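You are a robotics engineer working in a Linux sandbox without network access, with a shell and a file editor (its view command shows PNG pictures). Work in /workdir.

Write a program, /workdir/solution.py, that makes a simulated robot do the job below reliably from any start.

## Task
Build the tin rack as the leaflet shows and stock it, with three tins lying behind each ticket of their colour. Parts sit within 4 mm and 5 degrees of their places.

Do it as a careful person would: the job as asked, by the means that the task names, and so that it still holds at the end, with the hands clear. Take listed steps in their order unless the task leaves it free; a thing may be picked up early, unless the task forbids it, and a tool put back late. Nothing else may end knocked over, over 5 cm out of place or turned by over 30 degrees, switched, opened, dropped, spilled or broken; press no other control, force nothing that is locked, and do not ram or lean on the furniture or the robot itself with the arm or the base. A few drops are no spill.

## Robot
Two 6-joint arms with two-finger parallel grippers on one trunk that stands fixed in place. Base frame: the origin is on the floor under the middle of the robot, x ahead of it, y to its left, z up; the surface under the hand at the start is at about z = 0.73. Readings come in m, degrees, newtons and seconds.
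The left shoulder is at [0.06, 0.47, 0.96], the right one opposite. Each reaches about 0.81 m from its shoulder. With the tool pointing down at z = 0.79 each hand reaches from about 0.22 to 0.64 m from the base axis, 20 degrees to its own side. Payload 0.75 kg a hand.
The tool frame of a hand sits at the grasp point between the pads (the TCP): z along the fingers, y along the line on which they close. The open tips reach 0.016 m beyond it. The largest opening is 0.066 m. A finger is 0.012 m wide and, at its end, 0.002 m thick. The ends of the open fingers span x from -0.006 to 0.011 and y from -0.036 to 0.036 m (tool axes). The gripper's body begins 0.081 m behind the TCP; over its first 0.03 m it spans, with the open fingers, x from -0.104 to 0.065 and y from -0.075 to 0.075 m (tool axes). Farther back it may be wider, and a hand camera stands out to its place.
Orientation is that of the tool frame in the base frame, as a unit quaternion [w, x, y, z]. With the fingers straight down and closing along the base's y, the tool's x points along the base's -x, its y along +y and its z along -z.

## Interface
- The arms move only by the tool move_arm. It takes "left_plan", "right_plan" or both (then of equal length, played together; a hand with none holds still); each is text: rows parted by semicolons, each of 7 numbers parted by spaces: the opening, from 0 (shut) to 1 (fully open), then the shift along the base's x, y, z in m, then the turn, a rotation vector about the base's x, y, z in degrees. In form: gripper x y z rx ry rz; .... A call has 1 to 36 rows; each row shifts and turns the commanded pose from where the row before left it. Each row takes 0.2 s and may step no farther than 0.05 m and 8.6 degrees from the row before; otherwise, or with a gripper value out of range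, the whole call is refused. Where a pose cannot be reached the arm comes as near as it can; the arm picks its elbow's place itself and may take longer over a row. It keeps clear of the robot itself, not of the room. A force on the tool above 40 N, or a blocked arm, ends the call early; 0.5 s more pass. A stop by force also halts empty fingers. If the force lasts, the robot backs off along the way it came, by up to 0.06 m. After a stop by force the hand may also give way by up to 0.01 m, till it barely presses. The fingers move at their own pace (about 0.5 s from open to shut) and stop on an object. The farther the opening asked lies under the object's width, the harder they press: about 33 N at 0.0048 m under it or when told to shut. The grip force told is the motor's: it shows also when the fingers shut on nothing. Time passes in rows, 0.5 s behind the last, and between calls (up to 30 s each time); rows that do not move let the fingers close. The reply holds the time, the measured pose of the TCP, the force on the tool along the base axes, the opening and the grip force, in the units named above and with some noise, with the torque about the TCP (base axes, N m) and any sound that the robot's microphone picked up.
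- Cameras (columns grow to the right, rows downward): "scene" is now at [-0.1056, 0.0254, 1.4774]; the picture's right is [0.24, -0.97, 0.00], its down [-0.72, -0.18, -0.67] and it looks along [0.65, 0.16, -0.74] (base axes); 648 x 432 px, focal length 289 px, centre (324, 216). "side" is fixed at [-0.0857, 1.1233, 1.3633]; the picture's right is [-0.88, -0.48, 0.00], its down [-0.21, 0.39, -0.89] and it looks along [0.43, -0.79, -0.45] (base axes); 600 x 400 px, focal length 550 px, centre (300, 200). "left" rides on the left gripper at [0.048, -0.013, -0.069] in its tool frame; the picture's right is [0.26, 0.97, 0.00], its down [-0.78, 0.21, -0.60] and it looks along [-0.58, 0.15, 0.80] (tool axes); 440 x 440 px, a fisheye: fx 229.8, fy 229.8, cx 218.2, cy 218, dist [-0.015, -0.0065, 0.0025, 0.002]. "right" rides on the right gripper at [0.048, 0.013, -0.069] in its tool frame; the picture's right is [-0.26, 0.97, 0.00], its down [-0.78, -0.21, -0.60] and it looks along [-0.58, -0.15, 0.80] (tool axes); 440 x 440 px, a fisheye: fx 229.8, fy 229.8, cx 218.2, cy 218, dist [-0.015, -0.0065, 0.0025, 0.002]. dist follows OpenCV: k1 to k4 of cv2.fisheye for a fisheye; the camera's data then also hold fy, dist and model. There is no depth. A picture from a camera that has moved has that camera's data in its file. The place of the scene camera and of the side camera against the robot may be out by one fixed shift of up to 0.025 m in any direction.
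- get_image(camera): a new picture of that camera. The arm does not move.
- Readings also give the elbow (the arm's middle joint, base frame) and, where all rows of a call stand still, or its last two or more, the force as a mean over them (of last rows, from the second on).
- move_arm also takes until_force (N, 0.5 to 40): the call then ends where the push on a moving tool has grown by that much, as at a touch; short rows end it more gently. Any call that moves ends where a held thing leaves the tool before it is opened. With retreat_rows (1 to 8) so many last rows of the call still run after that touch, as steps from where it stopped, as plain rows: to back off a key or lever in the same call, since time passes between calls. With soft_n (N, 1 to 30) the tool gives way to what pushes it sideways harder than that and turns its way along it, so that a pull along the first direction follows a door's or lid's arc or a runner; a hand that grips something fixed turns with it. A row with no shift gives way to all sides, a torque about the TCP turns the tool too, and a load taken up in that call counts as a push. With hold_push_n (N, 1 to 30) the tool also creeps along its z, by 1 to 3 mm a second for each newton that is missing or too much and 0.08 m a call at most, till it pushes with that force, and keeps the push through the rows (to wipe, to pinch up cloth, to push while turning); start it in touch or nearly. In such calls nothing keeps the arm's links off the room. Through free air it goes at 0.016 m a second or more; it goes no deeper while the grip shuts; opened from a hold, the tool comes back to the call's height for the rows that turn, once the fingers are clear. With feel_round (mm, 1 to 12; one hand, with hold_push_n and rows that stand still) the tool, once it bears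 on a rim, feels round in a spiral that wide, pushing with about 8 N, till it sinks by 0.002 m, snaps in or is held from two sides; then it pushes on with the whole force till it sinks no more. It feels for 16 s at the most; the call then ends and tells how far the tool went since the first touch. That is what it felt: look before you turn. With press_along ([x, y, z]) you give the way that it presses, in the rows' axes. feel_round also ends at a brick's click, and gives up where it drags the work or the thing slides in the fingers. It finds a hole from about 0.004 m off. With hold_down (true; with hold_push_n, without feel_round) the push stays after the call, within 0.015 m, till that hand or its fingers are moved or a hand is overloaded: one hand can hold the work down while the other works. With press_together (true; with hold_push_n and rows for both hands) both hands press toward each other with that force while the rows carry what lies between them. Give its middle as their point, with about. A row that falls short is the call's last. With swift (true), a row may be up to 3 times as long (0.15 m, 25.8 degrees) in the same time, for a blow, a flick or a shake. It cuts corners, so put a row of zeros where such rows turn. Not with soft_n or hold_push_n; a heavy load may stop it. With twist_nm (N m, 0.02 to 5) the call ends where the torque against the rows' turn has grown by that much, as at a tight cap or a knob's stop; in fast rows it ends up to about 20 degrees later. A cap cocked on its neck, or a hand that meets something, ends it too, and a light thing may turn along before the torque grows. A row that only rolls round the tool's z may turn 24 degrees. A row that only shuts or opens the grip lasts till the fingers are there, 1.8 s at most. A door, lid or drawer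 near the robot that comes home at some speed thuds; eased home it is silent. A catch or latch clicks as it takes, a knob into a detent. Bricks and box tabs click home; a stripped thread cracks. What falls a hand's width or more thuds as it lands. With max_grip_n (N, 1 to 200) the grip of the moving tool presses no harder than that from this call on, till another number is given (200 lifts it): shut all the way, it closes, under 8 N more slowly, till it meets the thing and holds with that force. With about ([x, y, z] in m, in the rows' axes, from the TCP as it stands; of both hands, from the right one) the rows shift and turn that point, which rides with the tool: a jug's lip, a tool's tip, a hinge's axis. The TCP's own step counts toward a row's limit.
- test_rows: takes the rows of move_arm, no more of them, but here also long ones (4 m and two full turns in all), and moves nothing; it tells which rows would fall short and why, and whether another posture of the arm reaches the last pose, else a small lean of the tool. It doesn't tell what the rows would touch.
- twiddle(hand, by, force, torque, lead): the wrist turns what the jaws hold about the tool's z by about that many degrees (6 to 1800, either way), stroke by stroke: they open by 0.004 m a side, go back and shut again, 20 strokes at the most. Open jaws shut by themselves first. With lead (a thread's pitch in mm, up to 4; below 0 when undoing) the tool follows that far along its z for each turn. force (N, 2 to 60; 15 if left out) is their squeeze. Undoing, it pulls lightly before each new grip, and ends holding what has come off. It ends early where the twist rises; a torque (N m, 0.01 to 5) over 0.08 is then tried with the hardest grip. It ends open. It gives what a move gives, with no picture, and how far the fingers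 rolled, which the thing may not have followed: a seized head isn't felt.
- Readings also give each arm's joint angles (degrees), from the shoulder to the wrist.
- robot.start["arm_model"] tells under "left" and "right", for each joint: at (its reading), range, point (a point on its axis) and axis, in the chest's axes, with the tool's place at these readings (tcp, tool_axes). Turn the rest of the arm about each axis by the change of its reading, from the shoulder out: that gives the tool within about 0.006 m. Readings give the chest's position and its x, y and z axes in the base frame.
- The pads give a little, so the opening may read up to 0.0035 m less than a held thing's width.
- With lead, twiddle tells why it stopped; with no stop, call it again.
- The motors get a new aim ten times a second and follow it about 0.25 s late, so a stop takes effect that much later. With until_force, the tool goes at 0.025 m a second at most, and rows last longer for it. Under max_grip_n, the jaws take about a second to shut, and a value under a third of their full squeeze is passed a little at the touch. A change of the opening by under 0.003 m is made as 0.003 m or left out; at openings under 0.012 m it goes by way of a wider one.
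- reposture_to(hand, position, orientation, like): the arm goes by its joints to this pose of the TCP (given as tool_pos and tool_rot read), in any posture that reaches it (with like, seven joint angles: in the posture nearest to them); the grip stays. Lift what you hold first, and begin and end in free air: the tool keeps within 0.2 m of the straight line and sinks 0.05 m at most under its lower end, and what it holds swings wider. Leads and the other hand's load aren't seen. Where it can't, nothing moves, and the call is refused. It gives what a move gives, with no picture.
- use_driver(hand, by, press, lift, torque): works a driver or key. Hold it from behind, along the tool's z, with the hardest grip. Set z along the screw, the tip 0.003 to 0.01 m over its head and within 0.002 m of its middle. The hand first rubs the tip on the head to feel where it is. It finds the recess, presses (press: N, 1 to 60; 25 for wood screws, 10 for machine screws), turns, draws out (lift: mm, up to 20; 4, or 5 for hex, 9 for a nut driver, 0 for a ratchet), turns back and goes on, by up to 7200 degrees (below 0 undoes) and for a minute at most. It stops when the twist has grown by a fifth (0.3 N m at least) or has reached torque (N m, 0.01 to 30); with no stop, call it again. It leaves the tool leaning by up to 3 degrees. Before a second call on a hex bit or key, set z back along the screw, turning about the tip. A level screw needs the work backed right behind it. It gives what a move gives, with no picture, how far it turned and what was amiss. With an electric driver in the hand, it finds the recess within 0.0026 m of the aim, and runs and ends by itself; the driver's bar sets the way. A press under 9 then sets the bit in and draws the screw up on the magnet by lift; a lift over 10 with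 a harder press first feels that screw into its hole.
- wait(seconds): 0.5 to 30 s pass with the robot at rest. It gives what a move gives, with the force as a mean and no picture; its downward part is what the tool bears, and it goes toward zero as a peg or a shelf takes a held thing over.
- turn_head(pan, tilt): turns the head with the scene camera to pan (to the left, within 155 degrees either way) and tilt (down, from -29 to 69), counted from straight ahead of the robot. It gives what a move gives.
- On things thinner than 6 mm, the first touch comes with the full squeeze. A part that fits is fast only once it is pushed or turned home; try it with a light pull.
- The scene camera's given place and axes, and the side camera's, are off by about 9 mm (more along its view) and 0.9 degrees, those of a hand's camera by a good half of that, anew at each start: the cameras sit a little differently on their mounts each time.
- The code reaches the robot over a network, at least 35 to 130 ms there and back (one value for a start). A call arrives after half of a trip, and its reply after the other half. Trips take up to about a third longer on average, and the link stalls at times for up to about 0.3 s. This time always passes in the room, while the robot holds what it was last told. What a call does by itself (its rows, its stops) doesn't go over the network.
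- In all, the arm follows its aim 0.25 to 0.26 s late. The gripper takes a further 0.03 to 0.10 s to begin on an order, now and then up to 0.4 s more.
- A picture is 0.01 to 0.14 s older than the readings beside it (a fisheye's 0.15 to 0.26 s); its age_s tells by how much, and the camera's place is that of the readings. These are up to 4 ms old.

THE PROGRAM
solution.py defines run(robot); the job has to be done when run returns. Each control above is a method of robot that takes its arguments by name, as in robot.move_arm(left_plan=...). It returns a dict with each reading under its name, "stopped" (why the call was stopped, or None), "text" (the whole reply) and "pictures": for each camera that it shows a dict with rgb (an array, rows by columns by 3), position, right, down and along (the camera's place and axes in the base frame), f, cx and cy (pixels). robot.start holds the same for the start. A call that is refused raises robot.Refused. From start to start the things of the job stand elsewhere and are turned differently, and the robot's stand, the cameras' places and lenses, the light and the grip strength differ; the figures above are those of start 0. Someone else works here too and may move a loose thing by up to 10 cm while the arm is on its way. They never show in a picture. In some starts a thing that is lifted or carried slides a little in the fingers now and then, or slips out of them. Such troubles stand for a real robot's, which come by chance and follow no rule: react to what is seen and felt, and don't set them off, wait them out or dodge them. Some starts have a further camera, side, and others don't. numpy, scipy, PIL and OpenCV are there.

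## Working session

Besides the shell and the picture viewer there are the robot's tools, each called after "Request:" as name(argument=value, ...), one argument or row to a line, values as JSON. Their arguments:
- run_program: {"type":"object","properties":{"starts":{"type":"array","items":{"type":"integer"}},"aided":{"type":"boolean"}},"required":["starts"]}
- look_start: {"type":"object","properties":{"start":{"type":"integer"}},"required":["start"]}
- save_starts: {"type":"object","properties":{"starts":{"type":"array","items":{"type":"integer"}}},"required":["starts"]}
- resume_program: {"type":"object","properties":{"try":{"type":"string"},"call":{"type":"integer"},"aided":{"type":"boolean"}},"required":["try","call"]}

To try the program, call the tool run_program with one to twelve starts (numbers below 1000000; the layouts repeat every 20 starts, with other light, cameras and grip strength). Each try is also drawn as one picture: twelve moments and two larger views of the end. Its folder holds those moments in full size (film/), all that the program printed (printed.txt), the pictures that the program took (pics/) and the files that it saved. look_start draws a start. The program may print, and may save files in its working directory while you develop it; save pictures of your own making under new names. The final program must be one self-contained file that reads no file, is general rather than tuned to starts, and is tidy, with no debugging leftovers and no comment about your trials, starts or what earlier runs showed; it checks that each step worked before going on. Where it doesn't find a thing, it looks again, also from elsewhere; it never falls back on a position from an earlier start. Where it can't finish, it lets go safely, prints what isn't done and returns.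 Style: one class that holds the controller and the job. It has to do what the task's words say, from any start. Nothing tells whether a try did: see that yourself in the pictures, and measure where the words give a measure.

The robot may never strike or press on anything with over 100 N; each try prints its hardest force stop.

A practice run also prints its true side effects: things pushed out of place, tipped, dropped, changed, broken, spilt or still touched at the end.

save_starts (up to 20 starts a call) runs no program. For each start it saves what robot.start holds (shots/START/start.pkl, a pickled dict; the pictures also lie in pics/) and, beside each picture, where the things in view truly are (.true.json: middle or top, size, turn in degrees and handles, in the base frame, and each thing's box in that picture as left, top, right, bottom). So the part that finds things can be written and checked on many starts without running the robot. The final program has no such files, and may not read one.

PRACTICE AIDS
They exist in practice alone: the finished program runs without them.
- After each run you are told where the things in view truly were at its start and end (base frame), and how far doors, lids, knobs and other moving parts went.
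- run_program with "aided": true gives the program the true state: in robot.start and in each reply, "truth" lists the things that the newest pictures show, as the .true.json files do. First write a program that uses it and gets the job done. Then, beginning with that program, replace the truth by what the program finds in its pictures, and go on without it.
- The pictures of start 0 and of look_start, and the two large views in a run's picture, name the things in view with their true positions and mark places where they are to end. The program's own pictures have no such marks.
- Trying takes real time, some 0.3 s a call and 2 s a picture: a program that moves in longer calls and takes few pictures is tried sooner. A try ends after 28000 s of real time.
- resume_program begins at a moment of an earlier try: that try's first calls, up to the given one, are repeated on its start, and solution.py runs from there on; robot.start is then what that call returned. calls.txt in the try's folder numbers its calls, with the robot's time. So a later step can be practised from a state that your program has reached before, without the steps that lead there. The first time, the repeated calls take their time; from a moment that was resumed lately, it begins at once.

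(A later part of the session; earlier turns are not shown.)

```bash
cd /workdir && ls && wc -l src/*.py && cat build.sh && cat src/80_job.py
```

```text
a_fr2.py
a_fr3.py
a_fr4.py
a_fric.py
a_grip.py
a_joint.py
a_lag.py
a_show.py
a_stat.py
a_top.py
a_tray.py
build.sh
dev.py
dev.txt
eng.py
fake.py
fit_base.pkl
fit_cams.pkl
fit_left.pkl
fit_right.pkl
kin.py
lg.sh
lib.py
lib0.py
m_base.py
m_kin.py
m_kin2.py
m_left.py
m_right.py
ortho.py
pics
runs
shapes0.py
shots
show.py
showm.py
solution.py
src
start0
t_fake.py
t_find.py
t_lay.py
t_mount.py
t_plan.py
t_replay.py
t_scene.py
t_z.py
tools.py
truth.py
v
vis0.py
   160 src/10_geometry.py
   263 src/20_shapes.py
   219 src/30_vision.py
   221 src/40_estimate.py
   270 src/50_look.py
   228 src/60_motion.py
   108 src/65_find.py
    86 src/70_plan.py
   316 src/80_job.py
    10 src/90_run.py
    91 src/x_dev.py
    51 src/x_drift.py
    12 src/x_full.py
    87 src/x_show.py
    10 src/x_survey.py
  2132 total
#!/bin/bash
# build.sh [extra dev files]: lib.py = all but run(); solution.py = lib + extras (or the final file with none)
cd /workdir; cat src/[1-8]*.py src/x_dev.py > lib.py
if [ $# = 0 ]; then cat src/[1-9]*.py > solution.py; else cat lib.py "$@" > solution.py; fi
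python -c "import ast;ast.parse(open('solution.py').read())"

    # ------------------------------------------------------------ handling

    def feels(self, hand, name):
        """Whether the gap between the shut fingers is that of the thing."""
        width = self.things[name].shape.width
        return max(width - 4.5, 0.25) < self.arms[hand].gap / MM < width + 2.5

    def sees(self, camera, name, least=0.25):
        """Looks at a thing; false if it should show and less than a share of its edges do."""
        count, share = self.look(camera, name).matches[name]
        return count < 12 or share >= least

    def take(self, hand, name, grasp, roll, waiting, symmetry=np.eye(4)):
        """Goes to a thing by way of a waiting pose, looks, and shuts the fingers on it."""
        thing, hold = self.things[name], symmetry @ rolled(grasp, roll)
        if not self.travel(hand, waiting(self.pose(name) @ hold), thing.shape.opening * MM):
            return False
        wary, expected = not (thing.searches or self.holder(name)), self.middle(name)
        seen = self.sees(hand, name, 0.66 if wary else 0.3)
        if not seen or (wary and np.linalg.norm(self.middle(name) - expected) > 8 * MM):
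            thing.doubtful = not self.holder(name)
            return False
        tool = self.pose(name) @ hold
        if self.glide(hand, blend(waiting(tool), tool, 0.3), tool, pace=0.5):
            self.grip(hand, 0)
            if self.feels(hand, name):
                self.hang(name, hand, symmetry)
                pads = grasp @ shift(*PAD)
                self.assume(name, inv(grasp), spread(0.3, 0.6 + 0.2 * abs(roll)), (1, 3, 5), pads)
                self.loosen(name, spread((0.6, 0, 0.6), (0, 0.6, 0)), pads)
                self.arms[hand].held = name
                return True
        self.grip(hand, thing.shape.opening * MM)
        self.glide(hand, waiting(tool))
        thing.doubtful = not self.holder(name)
        return False

    def pick(self, name, seat):
        """Lifts a thing by the hand and the grasp that get it to its seat most easily; after misses, by others."""
        thing, support = self.things[name], self.frames[name].parent
        loads = solids(self.thing_pieces((name, "base", *KIT)))
        if clearance(apply(raised(self.pose(name), 15 * MM), thing.shape.skin), loads) < -2.5 * MM:
            raise RuntimeError(f"something lies on the {thing.kind}")
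        onward = self.costs_to_go(name, seat, 2)
        rated = {hand: self.pick_costs(hand, name) for hand in HANDS}
        costs = np.array([rated[hand][0] + onward[hand] for hand in HANDS])
        costs += self.random.random(costs.shape) * max(thing.searches - 1, 0)
        if not np.isfinite(costs.min()):
            raise RuntimeError(f"no hand can bring the {thing.kind} to its place")
        side, number = np.unravel_index(costs.argmin(), costs.shape)
        hand, roll = HANDS[side], self.pick_ways(name)[rated[HANDS[side]][1][number]][1]
        if self.take(hand, name, self.grasps[thing.kind].poses[number], roll, approach):
            thing.origin = self.pose(name)
            self.glide(hand, raised(self.pose(hand), thing.shape.lift * MM), touching=True)
            if support:
                self.loosen(support, NUDGE)
            self.inspect(name, [hand])

    def lose(self, hand, name):
        """Takes note that a thing has left the fingers, and lifts the hand off it."""
        self.hang(name, None)
        self.arms[hand].held, self.things[name].doubtful = None, True
        self.glide(hand, raised(self.pose(hand), 0.04))

    def hand_over(self, giver, name, costs):
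        """Passes the held thing to the other hand, which takes it by the cheapest grasp that can be met."""
        taker, shape, grasps = OTHER[giver], self.things[name].shape, self.grasps[self.things[name].kind]
        for k in np.argsort(costs)[:min(12, np.isfinite(costs).sum())]:
            for meeting in self.meetings(giver, shape.turnover @ grasps.poses[k]):
                if not (self.travel(giver, meeting @ inv(self.frames[name].local)) and self.inspect(name, [giver])):
                    return
                if self.take(taker, name, grasps.poses[k], 0, lambda T: T @ shift(z=-BACK_OFF), shape.turnover):
                    self.arms[giver].held = None
                    self.grip(giver, shape.opening * MM)
                    self.glide(giver, self.pose(giver) @ shift(z=-BACK_OFF))
                    self.loosen(name, spread((1, 0, 1), (0, 1, 0)), self.pads_on(taker, name))
                    self.look(giver, name)
                return
        raise RuntimeError(f"the hands cannot pass the {self.things[name].kind} between them")

    def watch(self, hand, name, stations):
        """Puts the free hand where its camera best sees the base and the other hand's load at the first station."""
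        other, shape = OTHER[hand], self.things[name].shape
        working = [self.solve(other, tool) for tool in stations]
        pieces = sum((self.arm_pieces(other, joints, FULL_GAP) for joints in working), [])
        pieces += [(name, shape, tool @ self.frames[name].local) for tool in stations]
        obstacles = solids(pieces + self.thing_pieces() + [("room", ROOM, np.eye(4))])
        target = apply(stations[0] @ self.frames[name].local, shape.middle)
        points, angles = self.moving_skin(hand, FULL_GAP), {side: arm.angles for side, arm in self.arms.items()}
        self.arms[other].angles = working[0] - self.arms[other].error
        views = []
        for wish in cuboid(range(-180, 180, 20), (12, 25, 40), (0.15, 0.2, 0.26, 0.33)):
            tool = self.viewpoint(hand, target, *wish, 18)
            joints = self.solve(hand, tool)
            if self.strain(hand, joints) < 0.6 and self.room_at(hand, joints, points, obstacles) >= NEAR:
                self.arms[hand].angles = joints - self.arms[hand].error
                owners = self.sample(self.views[hand], [name, "base"], 9).groups // 1000
                views.append((np.sum(owners == 0) * np.sqrt(min(np.sum(owners == 1), 120)), tool))
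        for side, arm in self.arms.items():
            arm.angles = angles[side]
        views.sort(key=lambda view: -view[0])
        return any(self.travel(hand, tool, FULL_GAP, False) for score, tool in views[:4] if score > 0)

    def offset(self, name, seat):
        """How far a thing is from a seat, as a shift and a turn in the base's axes."""
        return difference(seat, inv(self.pose("base")) @ self.pose(name))

    def above(self, name, way, height, x=0.0, y=0.0):
        """The tool's pose when the held thing is so many mm above and beside a pose on the base."""
        return self.pose("base") @ shift(x * MM, y * MM, height * MM) @ way @ inv(self.frames[name].local)

    def inspect(self, name, cameras):
        """Looks how a held thing lies in the fingers now."""
        hand = self.holder(name)
        self.loosen(name, SLIDE + WOBBLE, self.pads_on(hand, name))
        return self.feels(hand, name) and all([self.sees(camera, name) for camera in cameras])

    def lower(self, hand, name, way, ledges, cameras):
        """Presses the held thing down past the ledges, circling where it catches; tells whether it is down."""
        caught = 0
        while caught < 4:
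            height = self.offset(name, way)[2] / MM
            level = min(height, max([0] + [ledge for ledge in ledges if ledge < height + 2.5]))
            if level == 0 and self.things[name].kind == "tin":
                self.glide(hand, self.above(name, way, 0), pace=0.3, touching=True)
            else:
                circle = [self.above(name, way, level, (0.5 + caught) * np.cos(angle), (0.5 + caught) * np.sin(angle))
                          for angle in np.arange(9) * np.pi / 3 if caught]
                self.press(hand, self.above(name, way, level), *circle)
            self.loosen("base", spread((0.7, 0.7, 0), (0, 0, 0.2)))
            reached = self.offset(name, way)[2] / MM
            if not self.feels(hand, name):
                return False
            if reached < 2.5 + 3.5 * (self.things[name].kind == "tin"):
                return True
            caught = caught + 1 if reached > level - 3 else 0
            if caught and not self.inspect(name, cameras):
                return False
        return False

    def place(self, hand, name, seat, way):
        """Lowers the held thing to a pose on the base, under both hands' cameras, and lets go."""
        shape, other = self.things[name].shape, OTHER[hand]
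        drop = ramp_top(seat[0, 3] / MM) - ramp_top(way[0, 3] / MM) + (way[2, 3] - seat[2, 3]) / MM
        ledges = [ledge - drop for ledge in shape.ledges]
        if not (self.travel(hand, self.above(name, way, ledges[0] + 30)) and self.inspect(name, [hand])):
            return
        stations = [self.above(name, way, height) for height in (ledges[0] + 8, 0, ledges[0] + 30)]
        cameras = [other, hand] if self.watch(other, name, stations + [approach(stations[1])]) else [hand]
        if not (self.glide(hand, *(self.above(name, way, ledges[0] + height) for height in (22, 10)), pace=0.4)
                and self.inspect(name, cameras)):
            return
        if not self.lower(hand, name, way, ledges, cameras):
            if self.feels(hand, name):
                self.glide(hand, raised(self.pose(hand), (ledges[0] + 20) * MM - self.offset(name, way)[2]),
                           touching=True)
            return
        self.let_go(hand, name, "base")
        if self.things[name].kind == "tin":
            self.assume(name, seat, spread((1.5, 3, 1), (0, 1, 1.5)))
        else:
            self.loosen(name, spread(1.5, 1))
        matches = [self.look(camera, name).matches[name] for camera in cameras]
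        self.things[name].doubtful = not any(count >= 12 and share >= 0.55 for count, share in matches)

    def let_go(self, hand, name, support):
        shape, tool = self.things[name].shape, self.pose(hand)
        self.hang(name, support)
        self.arms[hand].held = None
        self.glide(hand, tool, touching=True)
        self.grip(hand, (shape.width + RELEASE) * MM)
        self.glide(hand, approach(tool))

    def carry_on(self, hand, name, seat):
        """Seats the held thing, or passes it to the other hand if that is the better one for it."""
        grasps = self.grasps[self.things[name].kind]
        own, choice = self.place_costs(hand, name, seat, inv(self.frames[name].local)[None])
        index = np.argmin([np.linalg.norm(difference(G, inv(self.frames[name].local)) / spread(10, 10))
                           for G in grasps.poses])
        costs = np.where(grasps.apart[index], self.costs_to_go(name, seat, 1)[OTHER[hand]] + grasps.costs, np.inf)
        if own[0] + grasps.costs[index] > HANDOVER + costs.min() + 0.5:
            self.hand_over(hand, name, costs)
        elif np.isfinite(own[0]):
            self.place(hand, name, seat, inv(self.pose("base")) @ self.place_ways(name, seat)[choice[0]][0])
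        else:
            raise RuntimeError(f"the {self.things[name].kind} is held so that it cannot be seated")

    def sits(self, name, seat):
        limits = spread(8, (8, 180, 8)) if self.things[name].kind == "tin" else spread(3.5, 4)
        return (abs(self.offset(name, seat)) < limits).all()

    def bring(self, name, seat):
        """Takes a thing through whatever steps it still needs until it is seen in its seat."""
        thing = self.things[name]
        for _ in range(16):
            hand = self.holder(name)
            lost = [other for other in ("base", self.frames[name].parent, name)
                    if other in self.things and self.things[other].doubtful]
            if hand and not self.feels(hand, name):
                self.lose(hand, name)
            elif lost:
                guesses = [thing.origin, self.pose("base") @ seat] if lost[0] == name else []
                if not self.find_again(lost[0], *guesses):
                    raise RuntimeError(f"the {self.things[lost[0]].kind} is not to be found")
            elif hand:
                self.carry_on(hand, name, seat)
            elif self.sits(name, seat):
                self.hang(name, "base")
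                self.seated[name] = seat
                return
            else:
                self.pick(name, seat)
        raise RuntimeError(f"the {thing.kind} would not go into its place")

    def put_down(self, hand):
        """Sets what a hand holds on a free part of the table: upright if it can, else as it hangs."""
        name = self.arms[hand].held
        shape, hanging = self.things[name].shape, shift(*-self.middle(name)) @ self.pose(name)
        hanging = raised(hanging, -apply(hanging, shape.skin)[:, 2].min())
        things = solids(self.thing_pieces([name]))
        places = shift(*self.random.uniform((0.32, -0.62, TABLE), (0.72, 0.62, TABLE), (400, 3)).T)
        places = places @ turn(2, self.random.uniform(-np.pi, np.pi, len(places)))
        ways = [(T @ rest, 0, cost) for rest, cost in ((shape.rests[0], 0.0), (hanging, 5.0)) for T in places
                if clearance(apply(T @ rest, shape.skin), things) > 15 * MM]
        grasp = inv(self.frames[name].local)
        if ways:
            costs, choice = self.rate(hand, name, ways, grasp[None], 0.05, (shape.width + RELEASE) * MM)
            tool = ways[choice[0]][0] @ grasp
            if np.isfinite(costs[0]) and self.travel(hand, raised(tool, 0.05)):
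                self.glide(hand, tool, pace=0.3, touching=True)
                self.let_go(hand, name, None)

    # ------------------------------------------------------------ the job

    def draw_nearer(self):
        """Pulls the base a little by the front wall of its middle pocket, if its back is hard to reach."""
        way = min(self.pose("base")[0, 3] - EASY_REACH, 0.04)
        if way < 0.01:
            return
        hooks = [(hand, hand_pose((-0.116, 0, 0.023), yaw)) for hand in HANDS for yaw in (90, -90)]
        hand, hook = min(hooks, key=lambda h: self.strain(h[0], self.solve(h[0], self.pose("base") @ h[1])))
        if self.travel(hand, raised(self.pose("base") @ hook, 0.05), 0.03):
            self.look(hand)
            tool = self.pose("base") @ hook
            if self.glide(hand, tool, pace=0.4):
                self.glide(hand, shift(-way - 7 * MM) @ tool, pace=0.15, touching=True)
                pulled = self.pose(hand)[0, 3] - tool[0, 3] + 7 * MM
                self.assume("base", shift(min(pulled, 0)) @ self.pose("base"), spread((4, 4, 0), (0, 0, 2)), (0, 1, 5))
            self.glide(hand, shift(5 * MM) @ self.pose(hand), raised(self.pose(hand), 0.05))
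            self.look_over("base")

    def fill(self, kind, places, colour=None):
        """Brings things of a kind and colour to those of the places that are still empty."""
        while True:
            empty = [seat for seat in places if not any(np.allclose(seat, T) for T in self.seated.values())]
            if not empty:
                return
            for name, thing in self.things.items():
                if thing.doubtful and thing.searches < 3:
                    self.find_again(name)
            names = [name for name, thing in self.things.items() if thing.kind == kind and name not in self.seated
                     and colour in (None, self.colour(name))]
            if not names:
                raise RuntimeError(f"no {kind} is left for an empty place")
            placed = [(name, seat) for name in names for seat in empty if self.sits(name, seat)]
            _, name, number = self.match_up(names, empty)[0]
            self.bring(*(placed[0] if placed else (name, empty[number])))

    def look_over(self, name):
        """Looks at the base or a tray with each hand from two sides; tells the best match of each thing on it."""
        best = {}
        for hand, azimuth in product(HANDS, (-45, 0)):
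            if self.view_from(hand, name, azimuth, 50, 0.26):
                for other, (count, share) in self.views[hand].matches.items():
                    if count >= 12:
                        best[other] = max(best.get(other, 0), share)
        return best

    def check_rack(self):
        """Looks whether all that was seated still is; what is not, counts as not done again."""
        for name in self.seated:
            self.loosen(name, spread(1, 0.5))
        shares = self.look_over("base")
        amiss = [name for name, seat in self.seated.items() if shares.get(name, 1) < 0.4 or not self.sits(name, seat)]
        for name in amiss:
            self.things[name].doubtful = True
            del self.seated[name]
        return not amiss

    def steps(self):
        """The leaflet's steps, as the kind of thing, its places and its colour."""
        steps = [(kind, seats(kind), None) for kind in ("ramp", "divider", "header")]
        steps += [("ticket", [seat], colour) for colour, seat in zip(LANES, seats("ticket"))][::-1]
        return steps + [("tin", [tin_seat(colour, row)], colour) for row in range(3) for colour in LANES]

    def work(self):
        self.survey()
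        self.draw_nearer()
        for _ in range(3):
            for step in self.steps():
                self.fill(*step)
            if self.check_rack():
                return

    def leave(self):
        """Puts down what the hands hold, takes them clear, and prints what is not done."""
        for hand, arm in self.arms.items():
            if arm.held:
                self.put_down(hand)
        for hand in HANDS:
            self.park(hand)
        for kind, places, colour in self.steps():
            missing = sum(not any(np.allclose(seat, T) for T in self.seated.values()) for seat in places)
            if missing:
                print(f"Not done: {missing} x {colour + ' ' if colour else ''}{kind}")
```

```bash
cd /workdir && cat src/10_geometry.py src/20_shapes.py
```

```text
"""Builds the tin rack and stocks it, with two arms and their cameras."""
from itertools import product
from types import SimpleNamespace

import cv2
import numpy as np
from scipy.optimize import linear_sum_assignment
from scipy.spatial import ConvexHull
from scipy.spatial.distance import cdist
from scipy.spatial.transform import Rotation

MM = 1e-3
DEG = np.pi / 180
HANDS = ("left", "right")
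OTHER = {"left": "right", "right": "left"}


# ---------------------------------------------------------------- rigid motions

def shift(x=0.0, y=0.0, z=0.0):
    """A translation; the arguments may be arrays."""
    x, y, z = np.broadcast_arrays(x, y, z)
    T = np.broadcast_to(np.eye(4), x.shape + (4, 4)).copy()
    T[..., 0, 3], T[..., 1, 3], T[..., 2, 3] = x, y, z
    return T


def turn(axis, angle):
    """A rotation about the axis 0, 1 or 2; the angle may be an array."""
    angle = np.asarray(angle, float)
    i, j = (axis + 1) % 3, (axis + 2) % 3
    T = np.broadcast_to(np.eye(4), angle.shape + (4, 4)).copy()
    T[..., i, i] = T[..., j, j] = np.cos(angle)
    T[..., j, i] = np.sin(angle)
    T[..., i, j] = -np.sin(angle)
    return T


def inv(T):
    out = T.copy()
    out[..., :3, :3] = np.swapaxes(T[..., :3, :3], -1, -2)
    out[..., :3, 3] = -(out[..., :3, :3] @ T[..., :3, 3:])[..., 0]
    return out


def apply(T, points):
    return np.asarray(points) @ np.swapaxes(T[..., :3, :3], -1, -2) + (
        T[:3, 3] if T.ndim == 2 else T[..., None, :3, 3])


def to_pose(step):
    """The pose made of a shift and a rotation vector."""
    T = shift(*step[:3])
    T[:3, :3] = Rotation.from_rotvec(step[3:]).as_matrix()
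    return T


def to_step(T):
    return np.r_[T[:3, 3], Rotation.from_matrix(T[:3, :3]).as_rotvec()]


def difference(A, B):
    """Shift and rotation vector, in the outer axes, that take pose A to pose B."""
    return np.r_[B[:3, 3] - A[:3, 3], Rotation.from_matrix(B[:3, :3] @ A[:3, :3].T).as_rotvec()]


def moved(A, step):
    """The pose A after a shift and a turn about its own origin, both in the outer axes."""
    T = to_pose(step) @ A
    T[:3, 3] = A[:3, 3] + step[:3]
    return T


def blend(A, B, share):
    return moved(A, difference(A, B) * share)


def adjoint(T):
    """Takes a small shift and turn from the frame T to the outer frame."""
    A = np.kron(np.eye(2), T[:3, :3])
    A[:3, 3:] = np.cross(T[:3, 3], T[:3, :3].T).T
    return A


def unit(v):
    v = np.asarray(v, float)
    return v / (np.linalg.norm(v, axis=-1, keepdims=True) + 1e-12)


# ---------------------------------------------------------------- the arms

UPPER_ARM = (0.06, 0.3)
FOREARM = 0.3
WRIST_TO_TCP = 0.1997
JOINT_AXES = (2, 1, 1, 2, 1, 2)
JOINT_LOW = np.array([-170, -100, 24, -165, 10, -170]) * DEG
JOINT_HIGH = np.array([170, 69, 172, 165, 122, 170]) * DEG
REAL_JOINTS = [0, 1, 3, 4, 5, 6]
FULL_GAP = 0.066
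PAD = np.array([3, 0, 10]) * MM

# How far each joint trails its command, as a first guess and how sure that is: by an offset,
# by the lever of the hand's weight, by a load's torque, by friction, and by friction under weight.
LAG = np.array([[0, 0, 0.3, 0.30, 0], [0, 2.5, 0.32, 0.12, 1.38], [0, 2.0, 0.25, 0.14, 0.8],
                [0, 5.2, 0.6, 0.16, 0], [0, 2.0, 0.6, 0.12, 0], [0, 0, 0.6, 0.30, 0]]) * DEG
LAG_DOUBT = np.array([0.12, 0.4, 0.1, 0.08, 0.2]) * DEG
STICK_SLIP = 0.25 * DEG


def links(shoulder, q):
    """The frames after each of the six joints; the last one is the tool's."""
    q = np.asarray(q)
    steps = (shift(*shoulder), np.eye(4), shift(UPPER_ARM[0], 0, UPPER_ARM[1]),
             shift(z=FOREARM), np.eye(4), shift(z=WRIST_TO_TCP))
    frames, T = [], np.eye(4)
    for j, axis in enumerate(JOINT_AXES):
        T = T @ steps[j] @ turn(axis, q[..., j])
        frames.append(T)
    return frames


def forward(shoulder, q):
    return links(shoulder, q)[-1]


def jacobian(shoulder, q):
    """Shift and turn of the tool, in the base axes, for a turn of each joint."""
    frames = links(shoulder, q)
    axes = np.array([T[:3, axis] for T, axis in zip(frames, JOINT_AXES)])
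    levers = frames[-1][:3, 3] - np.array([T[:3, 3] for T in frames])
    return np.vstack([np.cross(axes, levers).T, axes.T])


def inverse(shoulder, T):
    """Joint angles with the elbow up and the wrist bent down, and the wrist's distance."""
    d = T[..., :3, 3] - WRIST_TO_TCP * T[..., :3, 2] - shoulder
    reach = np.linalg.norm(d, axis=-1)
    a, b, offset = np.hypot(*UPPER_ARM), FOREARM, np.arctan2(*UPPER_ARM)
    bend = np.arccos(np.clip((reach ** 2 - a * a - b * b) / (2 * a * b), -1, 1))
    q1 = np.arctan2(d[..., 1], d[..., 0])
    q2 = (np.arctan2(np.hypot(d[..., 0], d[..., 1]), d[..., 2]) - offset
          - np.arctan2(b * np.sin(bend), a + b * np.cos(bend)))
    q3 = offset + bend
    W = inv(turn(2, q1) @ turn(1, q2 + q3)) @ T
    q4 = np.arctan2(W[..., 1, 2], W[..., 0, 2])
    q5 = np.arccos(np.clip(W[..., 2, 2], -1, 1))
    q6 = np.arctan2(W[..., 2, 1], -W[..., 2, 0])
    return np.stack([q1, q2, q3, q4, q5, q6], -1), reach


def rise(shoulder, q, point):
    """How far a point of the tool's frame rises with a turn of each joint."""
    J = jacobian(shoulder, q)
    return J[2] + np.cross(J[3:].T, forward(shoulder, q)[:3, :3] @ point)[:, 2]


def hand_pose(position, yaw=0.0, pitch=0.0, roll=0.0):
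    """A tool pose with the fingers down, then leant back, leant sideways and turned (degrees)."""
    return (shift(*position) @ turn(2, yaw * DEG) @ turn(0, roll * DEG)
            @ turn(1, (180 - pitch) * DEG))


# ---------------------------------------------------------------- shapes
# Sizes are in mm. A part's x runs along it, its z up, and the fingers close along its y.

PLANES = 14
TABLE = 0.73
TRAY_FLOOR = 4
BASE_TOP = 16
POCKET_DEPTH = 12
TAB_DEPTH = 10
TICKET_DEPTH = 14
LANES = {"red": 81, "green": 0, "blue": -81}
SLOTS = (121.5, 40.5, -40.5, -121.5)
TIN_RADIUS = 27


def edge(a, b, face1, face2, dark=0, smooth=0, group=-1):
    """An edge from a to b; the faces are vectors across its two sides.

    dark is 1 where face 1 is the darker one and -1 where face 2 is. A smooth edge
    shows only as an outline. Edges of one group share their error in a picture.
    """
    return np.r_[np.r_[a, b, face1, face2] * MM, dark, smooth, group]


def extruded(outline, half):
    return [(x, y, z) for x, z in outline for y in (-half, half)]


def cuboid(xs, ys, zs):
    return [(x, y, z) for x in xs for y in ys for z in zs]


def prism_edges(outline, half):
    """The edges of an outline in x and z that is drawn out along y."""
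    outline = np.array(outline, float)
    after = np.roll(outline, -1, 0)
    sense = np.sign(np.sum(outline[:, 0] * after[:, 1] - outline[:, 1] * after[:, 0]))
    edges = []
    for z, a, b in zip(np.roll(outline, 1, 0), outline, after):
        dx, dz = unit(b - a) * 8 * sense
        for y in (-half, half):
            edges.append(edge((a[0], y, a[1]), (b[0], y, b[1]), (-dz, 0, dx), (0, -2 * y, 0)))
        edges.append(edge((a[0], -half, a[1]), (a[0], half, a[1]),
                          np.insert(b - a, 1, 0), np.insert(z - a, 1, 0)))
    return edges


def marking(corners, dark=0):
    """The edges of a rectangle that is painted on a face or sunk into it."""
    c = np.array(corners, float)
    edges = []
    for i in range(4):
        across = c[i - 1] - c[i]
        edges.append(edge(c[i], c[(i + 1) % 4], unit(across) * min(8, np.linalg.norm(across)),
                          -8 * unit(across), dark))
    return edges


def rectangle(x0, x1, y0, y1, z):
    return [(x0, y0, z), (x1, y0, z), (x1, y1, z), (x0, y1, z)]


def patch(xs, ys, zs, colour, count=8):
    """Points on a grid that have one colour."""
    axes = [np.unique(np.linspace(v[0], v[-1], count)) for v in (xs, ys, zs)]
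    return [(p, colour) for p in cuboid(*axes)]


def make_shape(edges, solids, colours=(), spacing=12, middle=(0, 0, 0), tilts=(0,), yaws=range(-39, 40, 3), **facts):
    """Edges to see, convex solids that hide and collide, points on their skin, and the ways to lie on the table."""
    planes, skin = [], []
    for corners in solids:
        hull = ConvexHull(np.array(corners, float))
        faces = np.unique(hull.equations.round(6), axis=0) * [1, 1, 1, MM]
        planes.append(np.resize(faces, (PLANES, 4)))
        for a, b, c in hull.points[hull.simplices]:
            n = int(max(np.linalg.norm(v) for v in (a - b, b - c, c - a)) / spacing) + 1
            i, j = np.triu_indices(n + 1)
            skin.append(a + np.outer(i / n, b - a) + np.outer(1 - j / n, c - a))
    skin = np.vstack([np.vstack(solids)] + skin)
    first = np.unique(np.round(skin / spacing), axis=0, return_index=True)[1]
    skin = skin[np.union1d(first, np.arange(sum(map(len, solids))))]
    edges = np.array(edges).reshape(-1, 15)
    edges[:, 14] = np.where(edges[:, 14] < 0, np.arange(len(edges)), edges[:, 14])
    rests = turn(0, np.array(tilts) * DEG) @ shift(*np.array(middle) * -MM)
    rests[:, 2, 3] -= apply(rests, skin * MM)[..., 2].min(1)
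    return SimpleNamespace(
        edges=edges, planes=np.array(planes), skin=skin * MM, middle=np.array(middle) * MM, rests=rests, yaws=yaws,
        bounds=np.array([(np.min(s, 0), np.max(s, 0)) for s in solids], float) * MM,
        spots=np.array([p for p, _ in colours], float).reshape(-1, 3) * MM,
        colours=[c for _, c in colours], **facts)


def make_part(edges, solids, colours, pads, spacing=12, **facts):
    """A shape that is carried; pads lists where the fingers may hold it, as (x, z, cost).

    The hand may lean along it by the pitches, and sideways by the rolls, each with its cost.
    It comes free of its tray after a lift, and can catch on the rack at the ledges' heights.
    """
    usual = dict(pitches=range(-90, 91, 15), rolls={roll: abs(roll) / 2.5 for roll in range(-20, 21, 5)},
                 turnover=np.eye(4), opening=22, lift=45, tilts=(0, 30, -30, 60, -60, 90, -90), yaws=range(0, 360, 4))
    return make_shape(edges, solids, colours, spacing, pads=pads, **{**usual, **facts})


def ramp_top(x):
    return 16.8 + (x + 95.5) * 0.1803


def divider_top(x):
    return np.interp(x, (-106.7, -94.7, 76.5), (40.1, 52.1, 85.7))


def base_shape():
    outline = [(-123.7, 0), (120, 0), (120, BASE_TOP), (-123.7, BASE_TOP)]
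    edges = prism_edges(outline, 135)
    edges.append(edge((-112.4, -135, BASE_TOP), (-112.4, 135, BASE_TOP), (8, 0, 0), (-8, 0, 0), 1))
    for y in LANES.values():
        edges += marking(rectangle(-108, 108, y - 25.5, y + 25.5, BASE_TOP))
    for y in SLOTS:
        for x in (-65, 45):
            edges += marking(rectangle(x - 20.5, x + 20.5, y - 3.3, y + 3.3, BASE_TOP), 1)
    colours = (patch((-100, 110), (-125, 125), (BASE_TOP,), "brown")
               + patch((-118,), (-125, 125), (BASE_TOP,), "white", 24)
               + patch((-140,), (-125, 125), (0,), "wood", 12)
               + patch((-100, 110), (-146,), (0,), "wood") + patch((-100, 110), (146,), (0,), "wood"))
    return make_shape(edges, [extruded(outline, 135)], colours, 40)


def tray_shape(x, y, first_clip):
    edges = []
    for z, inset in ((9, 0), (0, 2)):
        corners = np.array(rectangle(inset - x, x - inset, inset - y, y - inset, z), float)
        for i in range(4):
            a, b = corners[i], corners[(i + 1) % 4]
            along, inward = 16 * unit(b - a), 8 * unit(corners[i - 1] - a)
            edges.append(edge(a + along, b - along, inward, (0, 0, 9 - 2 * z), 1, 1))
    colours = patch((8 - x, x - 8), (8 - y, y - 8), (TRAY_FLOOR,), "teal", 16)
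    for side in (-1, 1):
        colours += patch((-x, x), (side * (y + 12),), (0,), "wood", 12)
    colours += patch((-x - 12,), (-y, y), (0,), "wood", 12)
    clips = [cuboid((first_clip, 162), ys, (0, 30)) for ys in ((72, 88), (-68, -52))]
    return make_shape(edges, [cuboid((2 - x, x - 2), (2 - y, y - 2), (0, TRAY_FLOOR))] + clips, colours, 60)


def leaflet_shape():
    half, top = 210, (110, 275)
    sheet = [(0, -half, 0), (0, half, 0), (top[0], half, top[1]), (top[0], -half, top[1])]
    colours = [((top[0] * s, y, top[1] * s), "white")
               for s in (0.04, 0.1, 0.3, 0.5) for y in np.linspace(12 - half, half - 12, 16)]
    colours += patch((-15,), (-half, half), (0,), "wood", 24)
    for side in (-1, 1):
        colours += patch((0, 40), (side * (half + 20),), (0,), "wood", 6)
    return make_shape(marking(sheet, -1), [extruded([(0, 0), top, (top[0] + 60, 0)], half)], colours, 80)


def ramp_shape():
    wedge = [(-95.5, ramp_top(-95.5)), (107.5, ramp_top(107.5)), (107.5, 2.7)]
    lip = [(-107.5, 2.7), (-107.5, 58), (-95.5, 58)]
    edges = prism_edges(lip + wedge, 25) + marking(rectangle(-102.9, -100.1, -20.5, 20.5, 54), 1)
    solids = [extruded(wedge + [(-95.5, 2.7)], 25), extruded(lip + [(-95.5, 2.7)], 25)]
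    colours = [((x, y, ramp_top(x)), "wood") for x in np.linspace(-80, 100, 8) for y in (-17, 17)]
    pads = [(x, ramp_top(x) - depth, cost) for x in np.arange(-26.5, 66, 13) for depth, cost in ((15, 0), (8, 0.3))]
    return make_part(edges, solids, colours, pads, width=50, opening=62, middle=(12.5, 0, 20), weight=2.2,
                     lift=30, ledges=[POCKET_DEPTH], tilts=(0, 90, -90), rolls={0: 0, -5: 0.8, 5: 0.8, -10: 3, 10: 3})


def divider_shape():
    front = [(-106.7, 0), (-106.7, 40.1), (-94.7, 52.1), (76.5, 85.7), (92.8, 85.7), (95.75, 80.7)]
    floor = [(95.75, 67.7), (102.45, 67.7)]
    back = [(102.45, 80.7), (105.4, 85.7), (116.3, 85.7), (116.3, 0)]
    tabs = [[(x + 20, 0), (x + 20, 1 - TAB_DEPTH), (x - 20, 1 - TAB_DEPTH), (x - 20, 0)] for x in (45, -65)]
    pieces = [front + [(95.75, 0)], floor + [(90, 0), (108, 0)], back + [(102.45, 0)]] + tabs
    colours = [((x, 0, divider_top(x)), "wood") for x in np.linspace(-90, 85, 10)]
    pads = [(x, divider_top(x) - depth, cost) for x in range(-85, 76, 20) for depth, cost in ((22, 0), (11, 0.25))]
    return make_part(prism_edges(front + floor + back + tabs[0] + tabs[1], 3), [extruded(p, 3) for p in pieces],
                     colours, pads, width=6, middle=(15, 0, 35), weight=0.6, ledges=[TAB_DEPTH])


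def header_shape():
    outline, half = [(133.5, 0), (133.5, 56.5), (-133.5, 56.5), (-133.5, 0)], 3.33
    for x in SLOTS[::-1]:
        outline += [(x - 5.5, 0), (x - half, 6), (x - half, 17.5), (x + half, 17.5), (x + half, 6), (x + 5.5, 0)]
    label = [(-100, -3.2, 35.8), (100, -3.2, 35.8), (100, -3.2, 53), (-100, -3.2, 53)]
    solids = [cuboid((-133.5, 133.5), (-3, 3), (17.5, 56.5))]
    solids += [cuboid(xs, (-3, 3), (0, 30))
               for xs in ((-133.5, -127), (-116, -46), (-35, 35), (46, 116), (127, 133.5))]
    pads = [(x, 56.5 - depth, cost) for x in range(-100, 101, 20) for depth, cost in ((18, 0), (9, 0.25))]
    return make_part(prism_edges(outline, 3) + marking(label, 1), solids, patch((-120, 120), (-3.2,), (26,), "wood", 10),
                     pads, width=6, middle=(0, 0, 29), weight=0.5, ledges=[35.5, 18])


def ticket_shape():
    outline = [(-20, 36), (-20, 5), (-17, 0), (17, 0), (20, 5), (20, 36)]
    colours = sum((patch((-14, 14), (y,), (15, 21), "label", 3) for y in (-1.1, 1.1)), [])
    pads = [(x, z, cost + abs(x) / 60) for x in (-13, 0, 13) for z, cost in ((30, 0), (33, 0.5))]
    return make_part(prism_edges(outline, 1), [extruded(outline, 1)], colours, pads, 8, width=2, opening=18,
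                     middle=(0, 0, 18), weight=0.03, lift=35, ledges=[TICKET_DEPTH], pitches=range(-90, 91, 10),
                     yaws=range(0, 180, 12))


def tin_shape():
    angles = np.arange(24) * 15 * DEG
    ring = np.c_[0 * angles, np.cos(angles), np.sin(angles)] * TIN_RADIUS
    x = np.array([1.0, 0, 0])
    edges = []
    for z, a, b in zip(np.roll(ring, 1, 0), ring, np.roll(ring, -1, 0)):
        edges.append(edge(a - 30 * x, a + 30 * x, b - a, z - a, smooth=1, group=len(edges)))
        for k, end in enumerate((-x, x)):
            edges.append(edge(a + 35 * end, b + 35 * end, -8 * end, -0.3 * a, group=1 + 3 * k))
            edges.append(edge(a + 24 * end, b + 24 * end, -8 * end, 3 * end, 1, group=2 + 3 * k))
            edges.append(edge(a + 26.6 * end, b + 26.6 * end, 3.5 * end, -3 * end, 1, group=3 + 3 * k))
    colours = [(a + s * x, "label") for a in ring[::2] for s in (-21, -12, 0, 12, 21)]
    return make_part(edges, [np.vstack([ring[::2] - 35 * x, ring[::2] + 35 * x])], colours,
                     [(0, -2, 0), (-15, -2, 0.1), (15, -2, 0.1)], width=54, opening=66, middle=(0, 0, 0), weight=1.7,
                     pitches=range(-45, 46, 15), rolls={roll: (roll / 50) ** 2 for roll in range(-40, 41, 10)},
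                     turnover=turn(0, np.pi), lift=30, ledges=[48], tilts=(0,), yaws=range(-180, 0, 9))


def finger_shape(side):
    corners = [(x, side * y, z) for z, xs, thick in ((16, (-3, 9), 2.5), (-45, (-24, 30), 30), (-81, (-19, 24), 30))
               for x in xs for y in (0, thick)]
    return make_shape([], [corners], spacing=7)


def palm_shape():
    return make_shape([], [cuboid((-20, 25), (-75, 75), (-97, -76)), cuboid((-104, -55), (-25, 25), (-130, -90)),
                           cuboid((-55, 28), (-30, 30), (-135, -97)), cuboid((-28, 28), (-30, 30), (-225, -135))],
                      spacing=16)


SHAPES = {
    "base": base_shape(), "leaflet": leaflet_shape(),
    "parts tray": tray_shape(175, 140.5, 72), "tins tray": tray_shape(170, 138, 99),
    "ramp": ramp_shape(), "divider": divider_shape(), "header": header_shape(),
    "ticket": ticket_shape(), "tin": tin_shape(),
}
FINGERS = {side: finger_shape(side) for side in (-1, 1)}
PALM = palm_shape()
LENS = make_shape([], [cuboid((-12, 12), (-12, 12), (-14, 9)), cuboid((-30, 5), (-10, 10), (-40, -14))], spacing=10)
LENS_PLACE = np.array([48, 0, -69]) * MM
HAND_BALLS = ((3, 3, 10, 8), (3, 5, -5, 13), (3, 8, -25, 20), (3, 10, -50, 28), (2, 0, -87, 26), (2, 50, -87, 26),
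              (48, 13, -72, 17), (32, 0, -97, 22), (-80, 0, -110, 32), (-35, 0, -116, 28), (0, 0, -150, 38),
              (0, 0, -200, 38))
FOREARM_LINK = make_shape([], [cuboid((-27, 27), (-32, 32), (-25, 300))], spacing=40)
UPPER_LINK = make_shape([], [cuboid((-25, 45), (-45, 45), (-30, 325))], spacing=60)
ROOM = make_shape([], [cuboid((-300, 190), (-900, 900), (0, 840)), cuboid((0, 1500), (-1500, 1500), (0, 730))],
                  spacing=5000)


def at(x, y, z, yaw=0):
    return shift(x * MM, y * MM, z * MM) @ turn(2, yaw * DEG)


# What each tray holds, and where.
KIT = {
    "parts tray": [("ramp", at(78 * i - 138, 22.5, TRAY_FLOOR, -90)) for i in range(3)]
    + [("ticket", at(78 * i - 138, -117.5, TRAY_FLOOR)) for i in range(3)]
    + [("divider", at(36 * i + 79.3, 5.8, TRAY_FLOOR + TAB_DEPTH, -90)) for i in range(3)],
    "tins tray": [("tin", at(84 * i - 130, 90 * j, TRAY_FLOOR + TIN_RADIUS, -90)) for i in range(3) for j in (1, 0, -1)]
    + [("header", at(106.7, 0, TRAY_FLOOR, -90)), ("divider", at(154.7, 5.1, TRAY_FLOOR + TAB_DEPTH, -90))],
}
```

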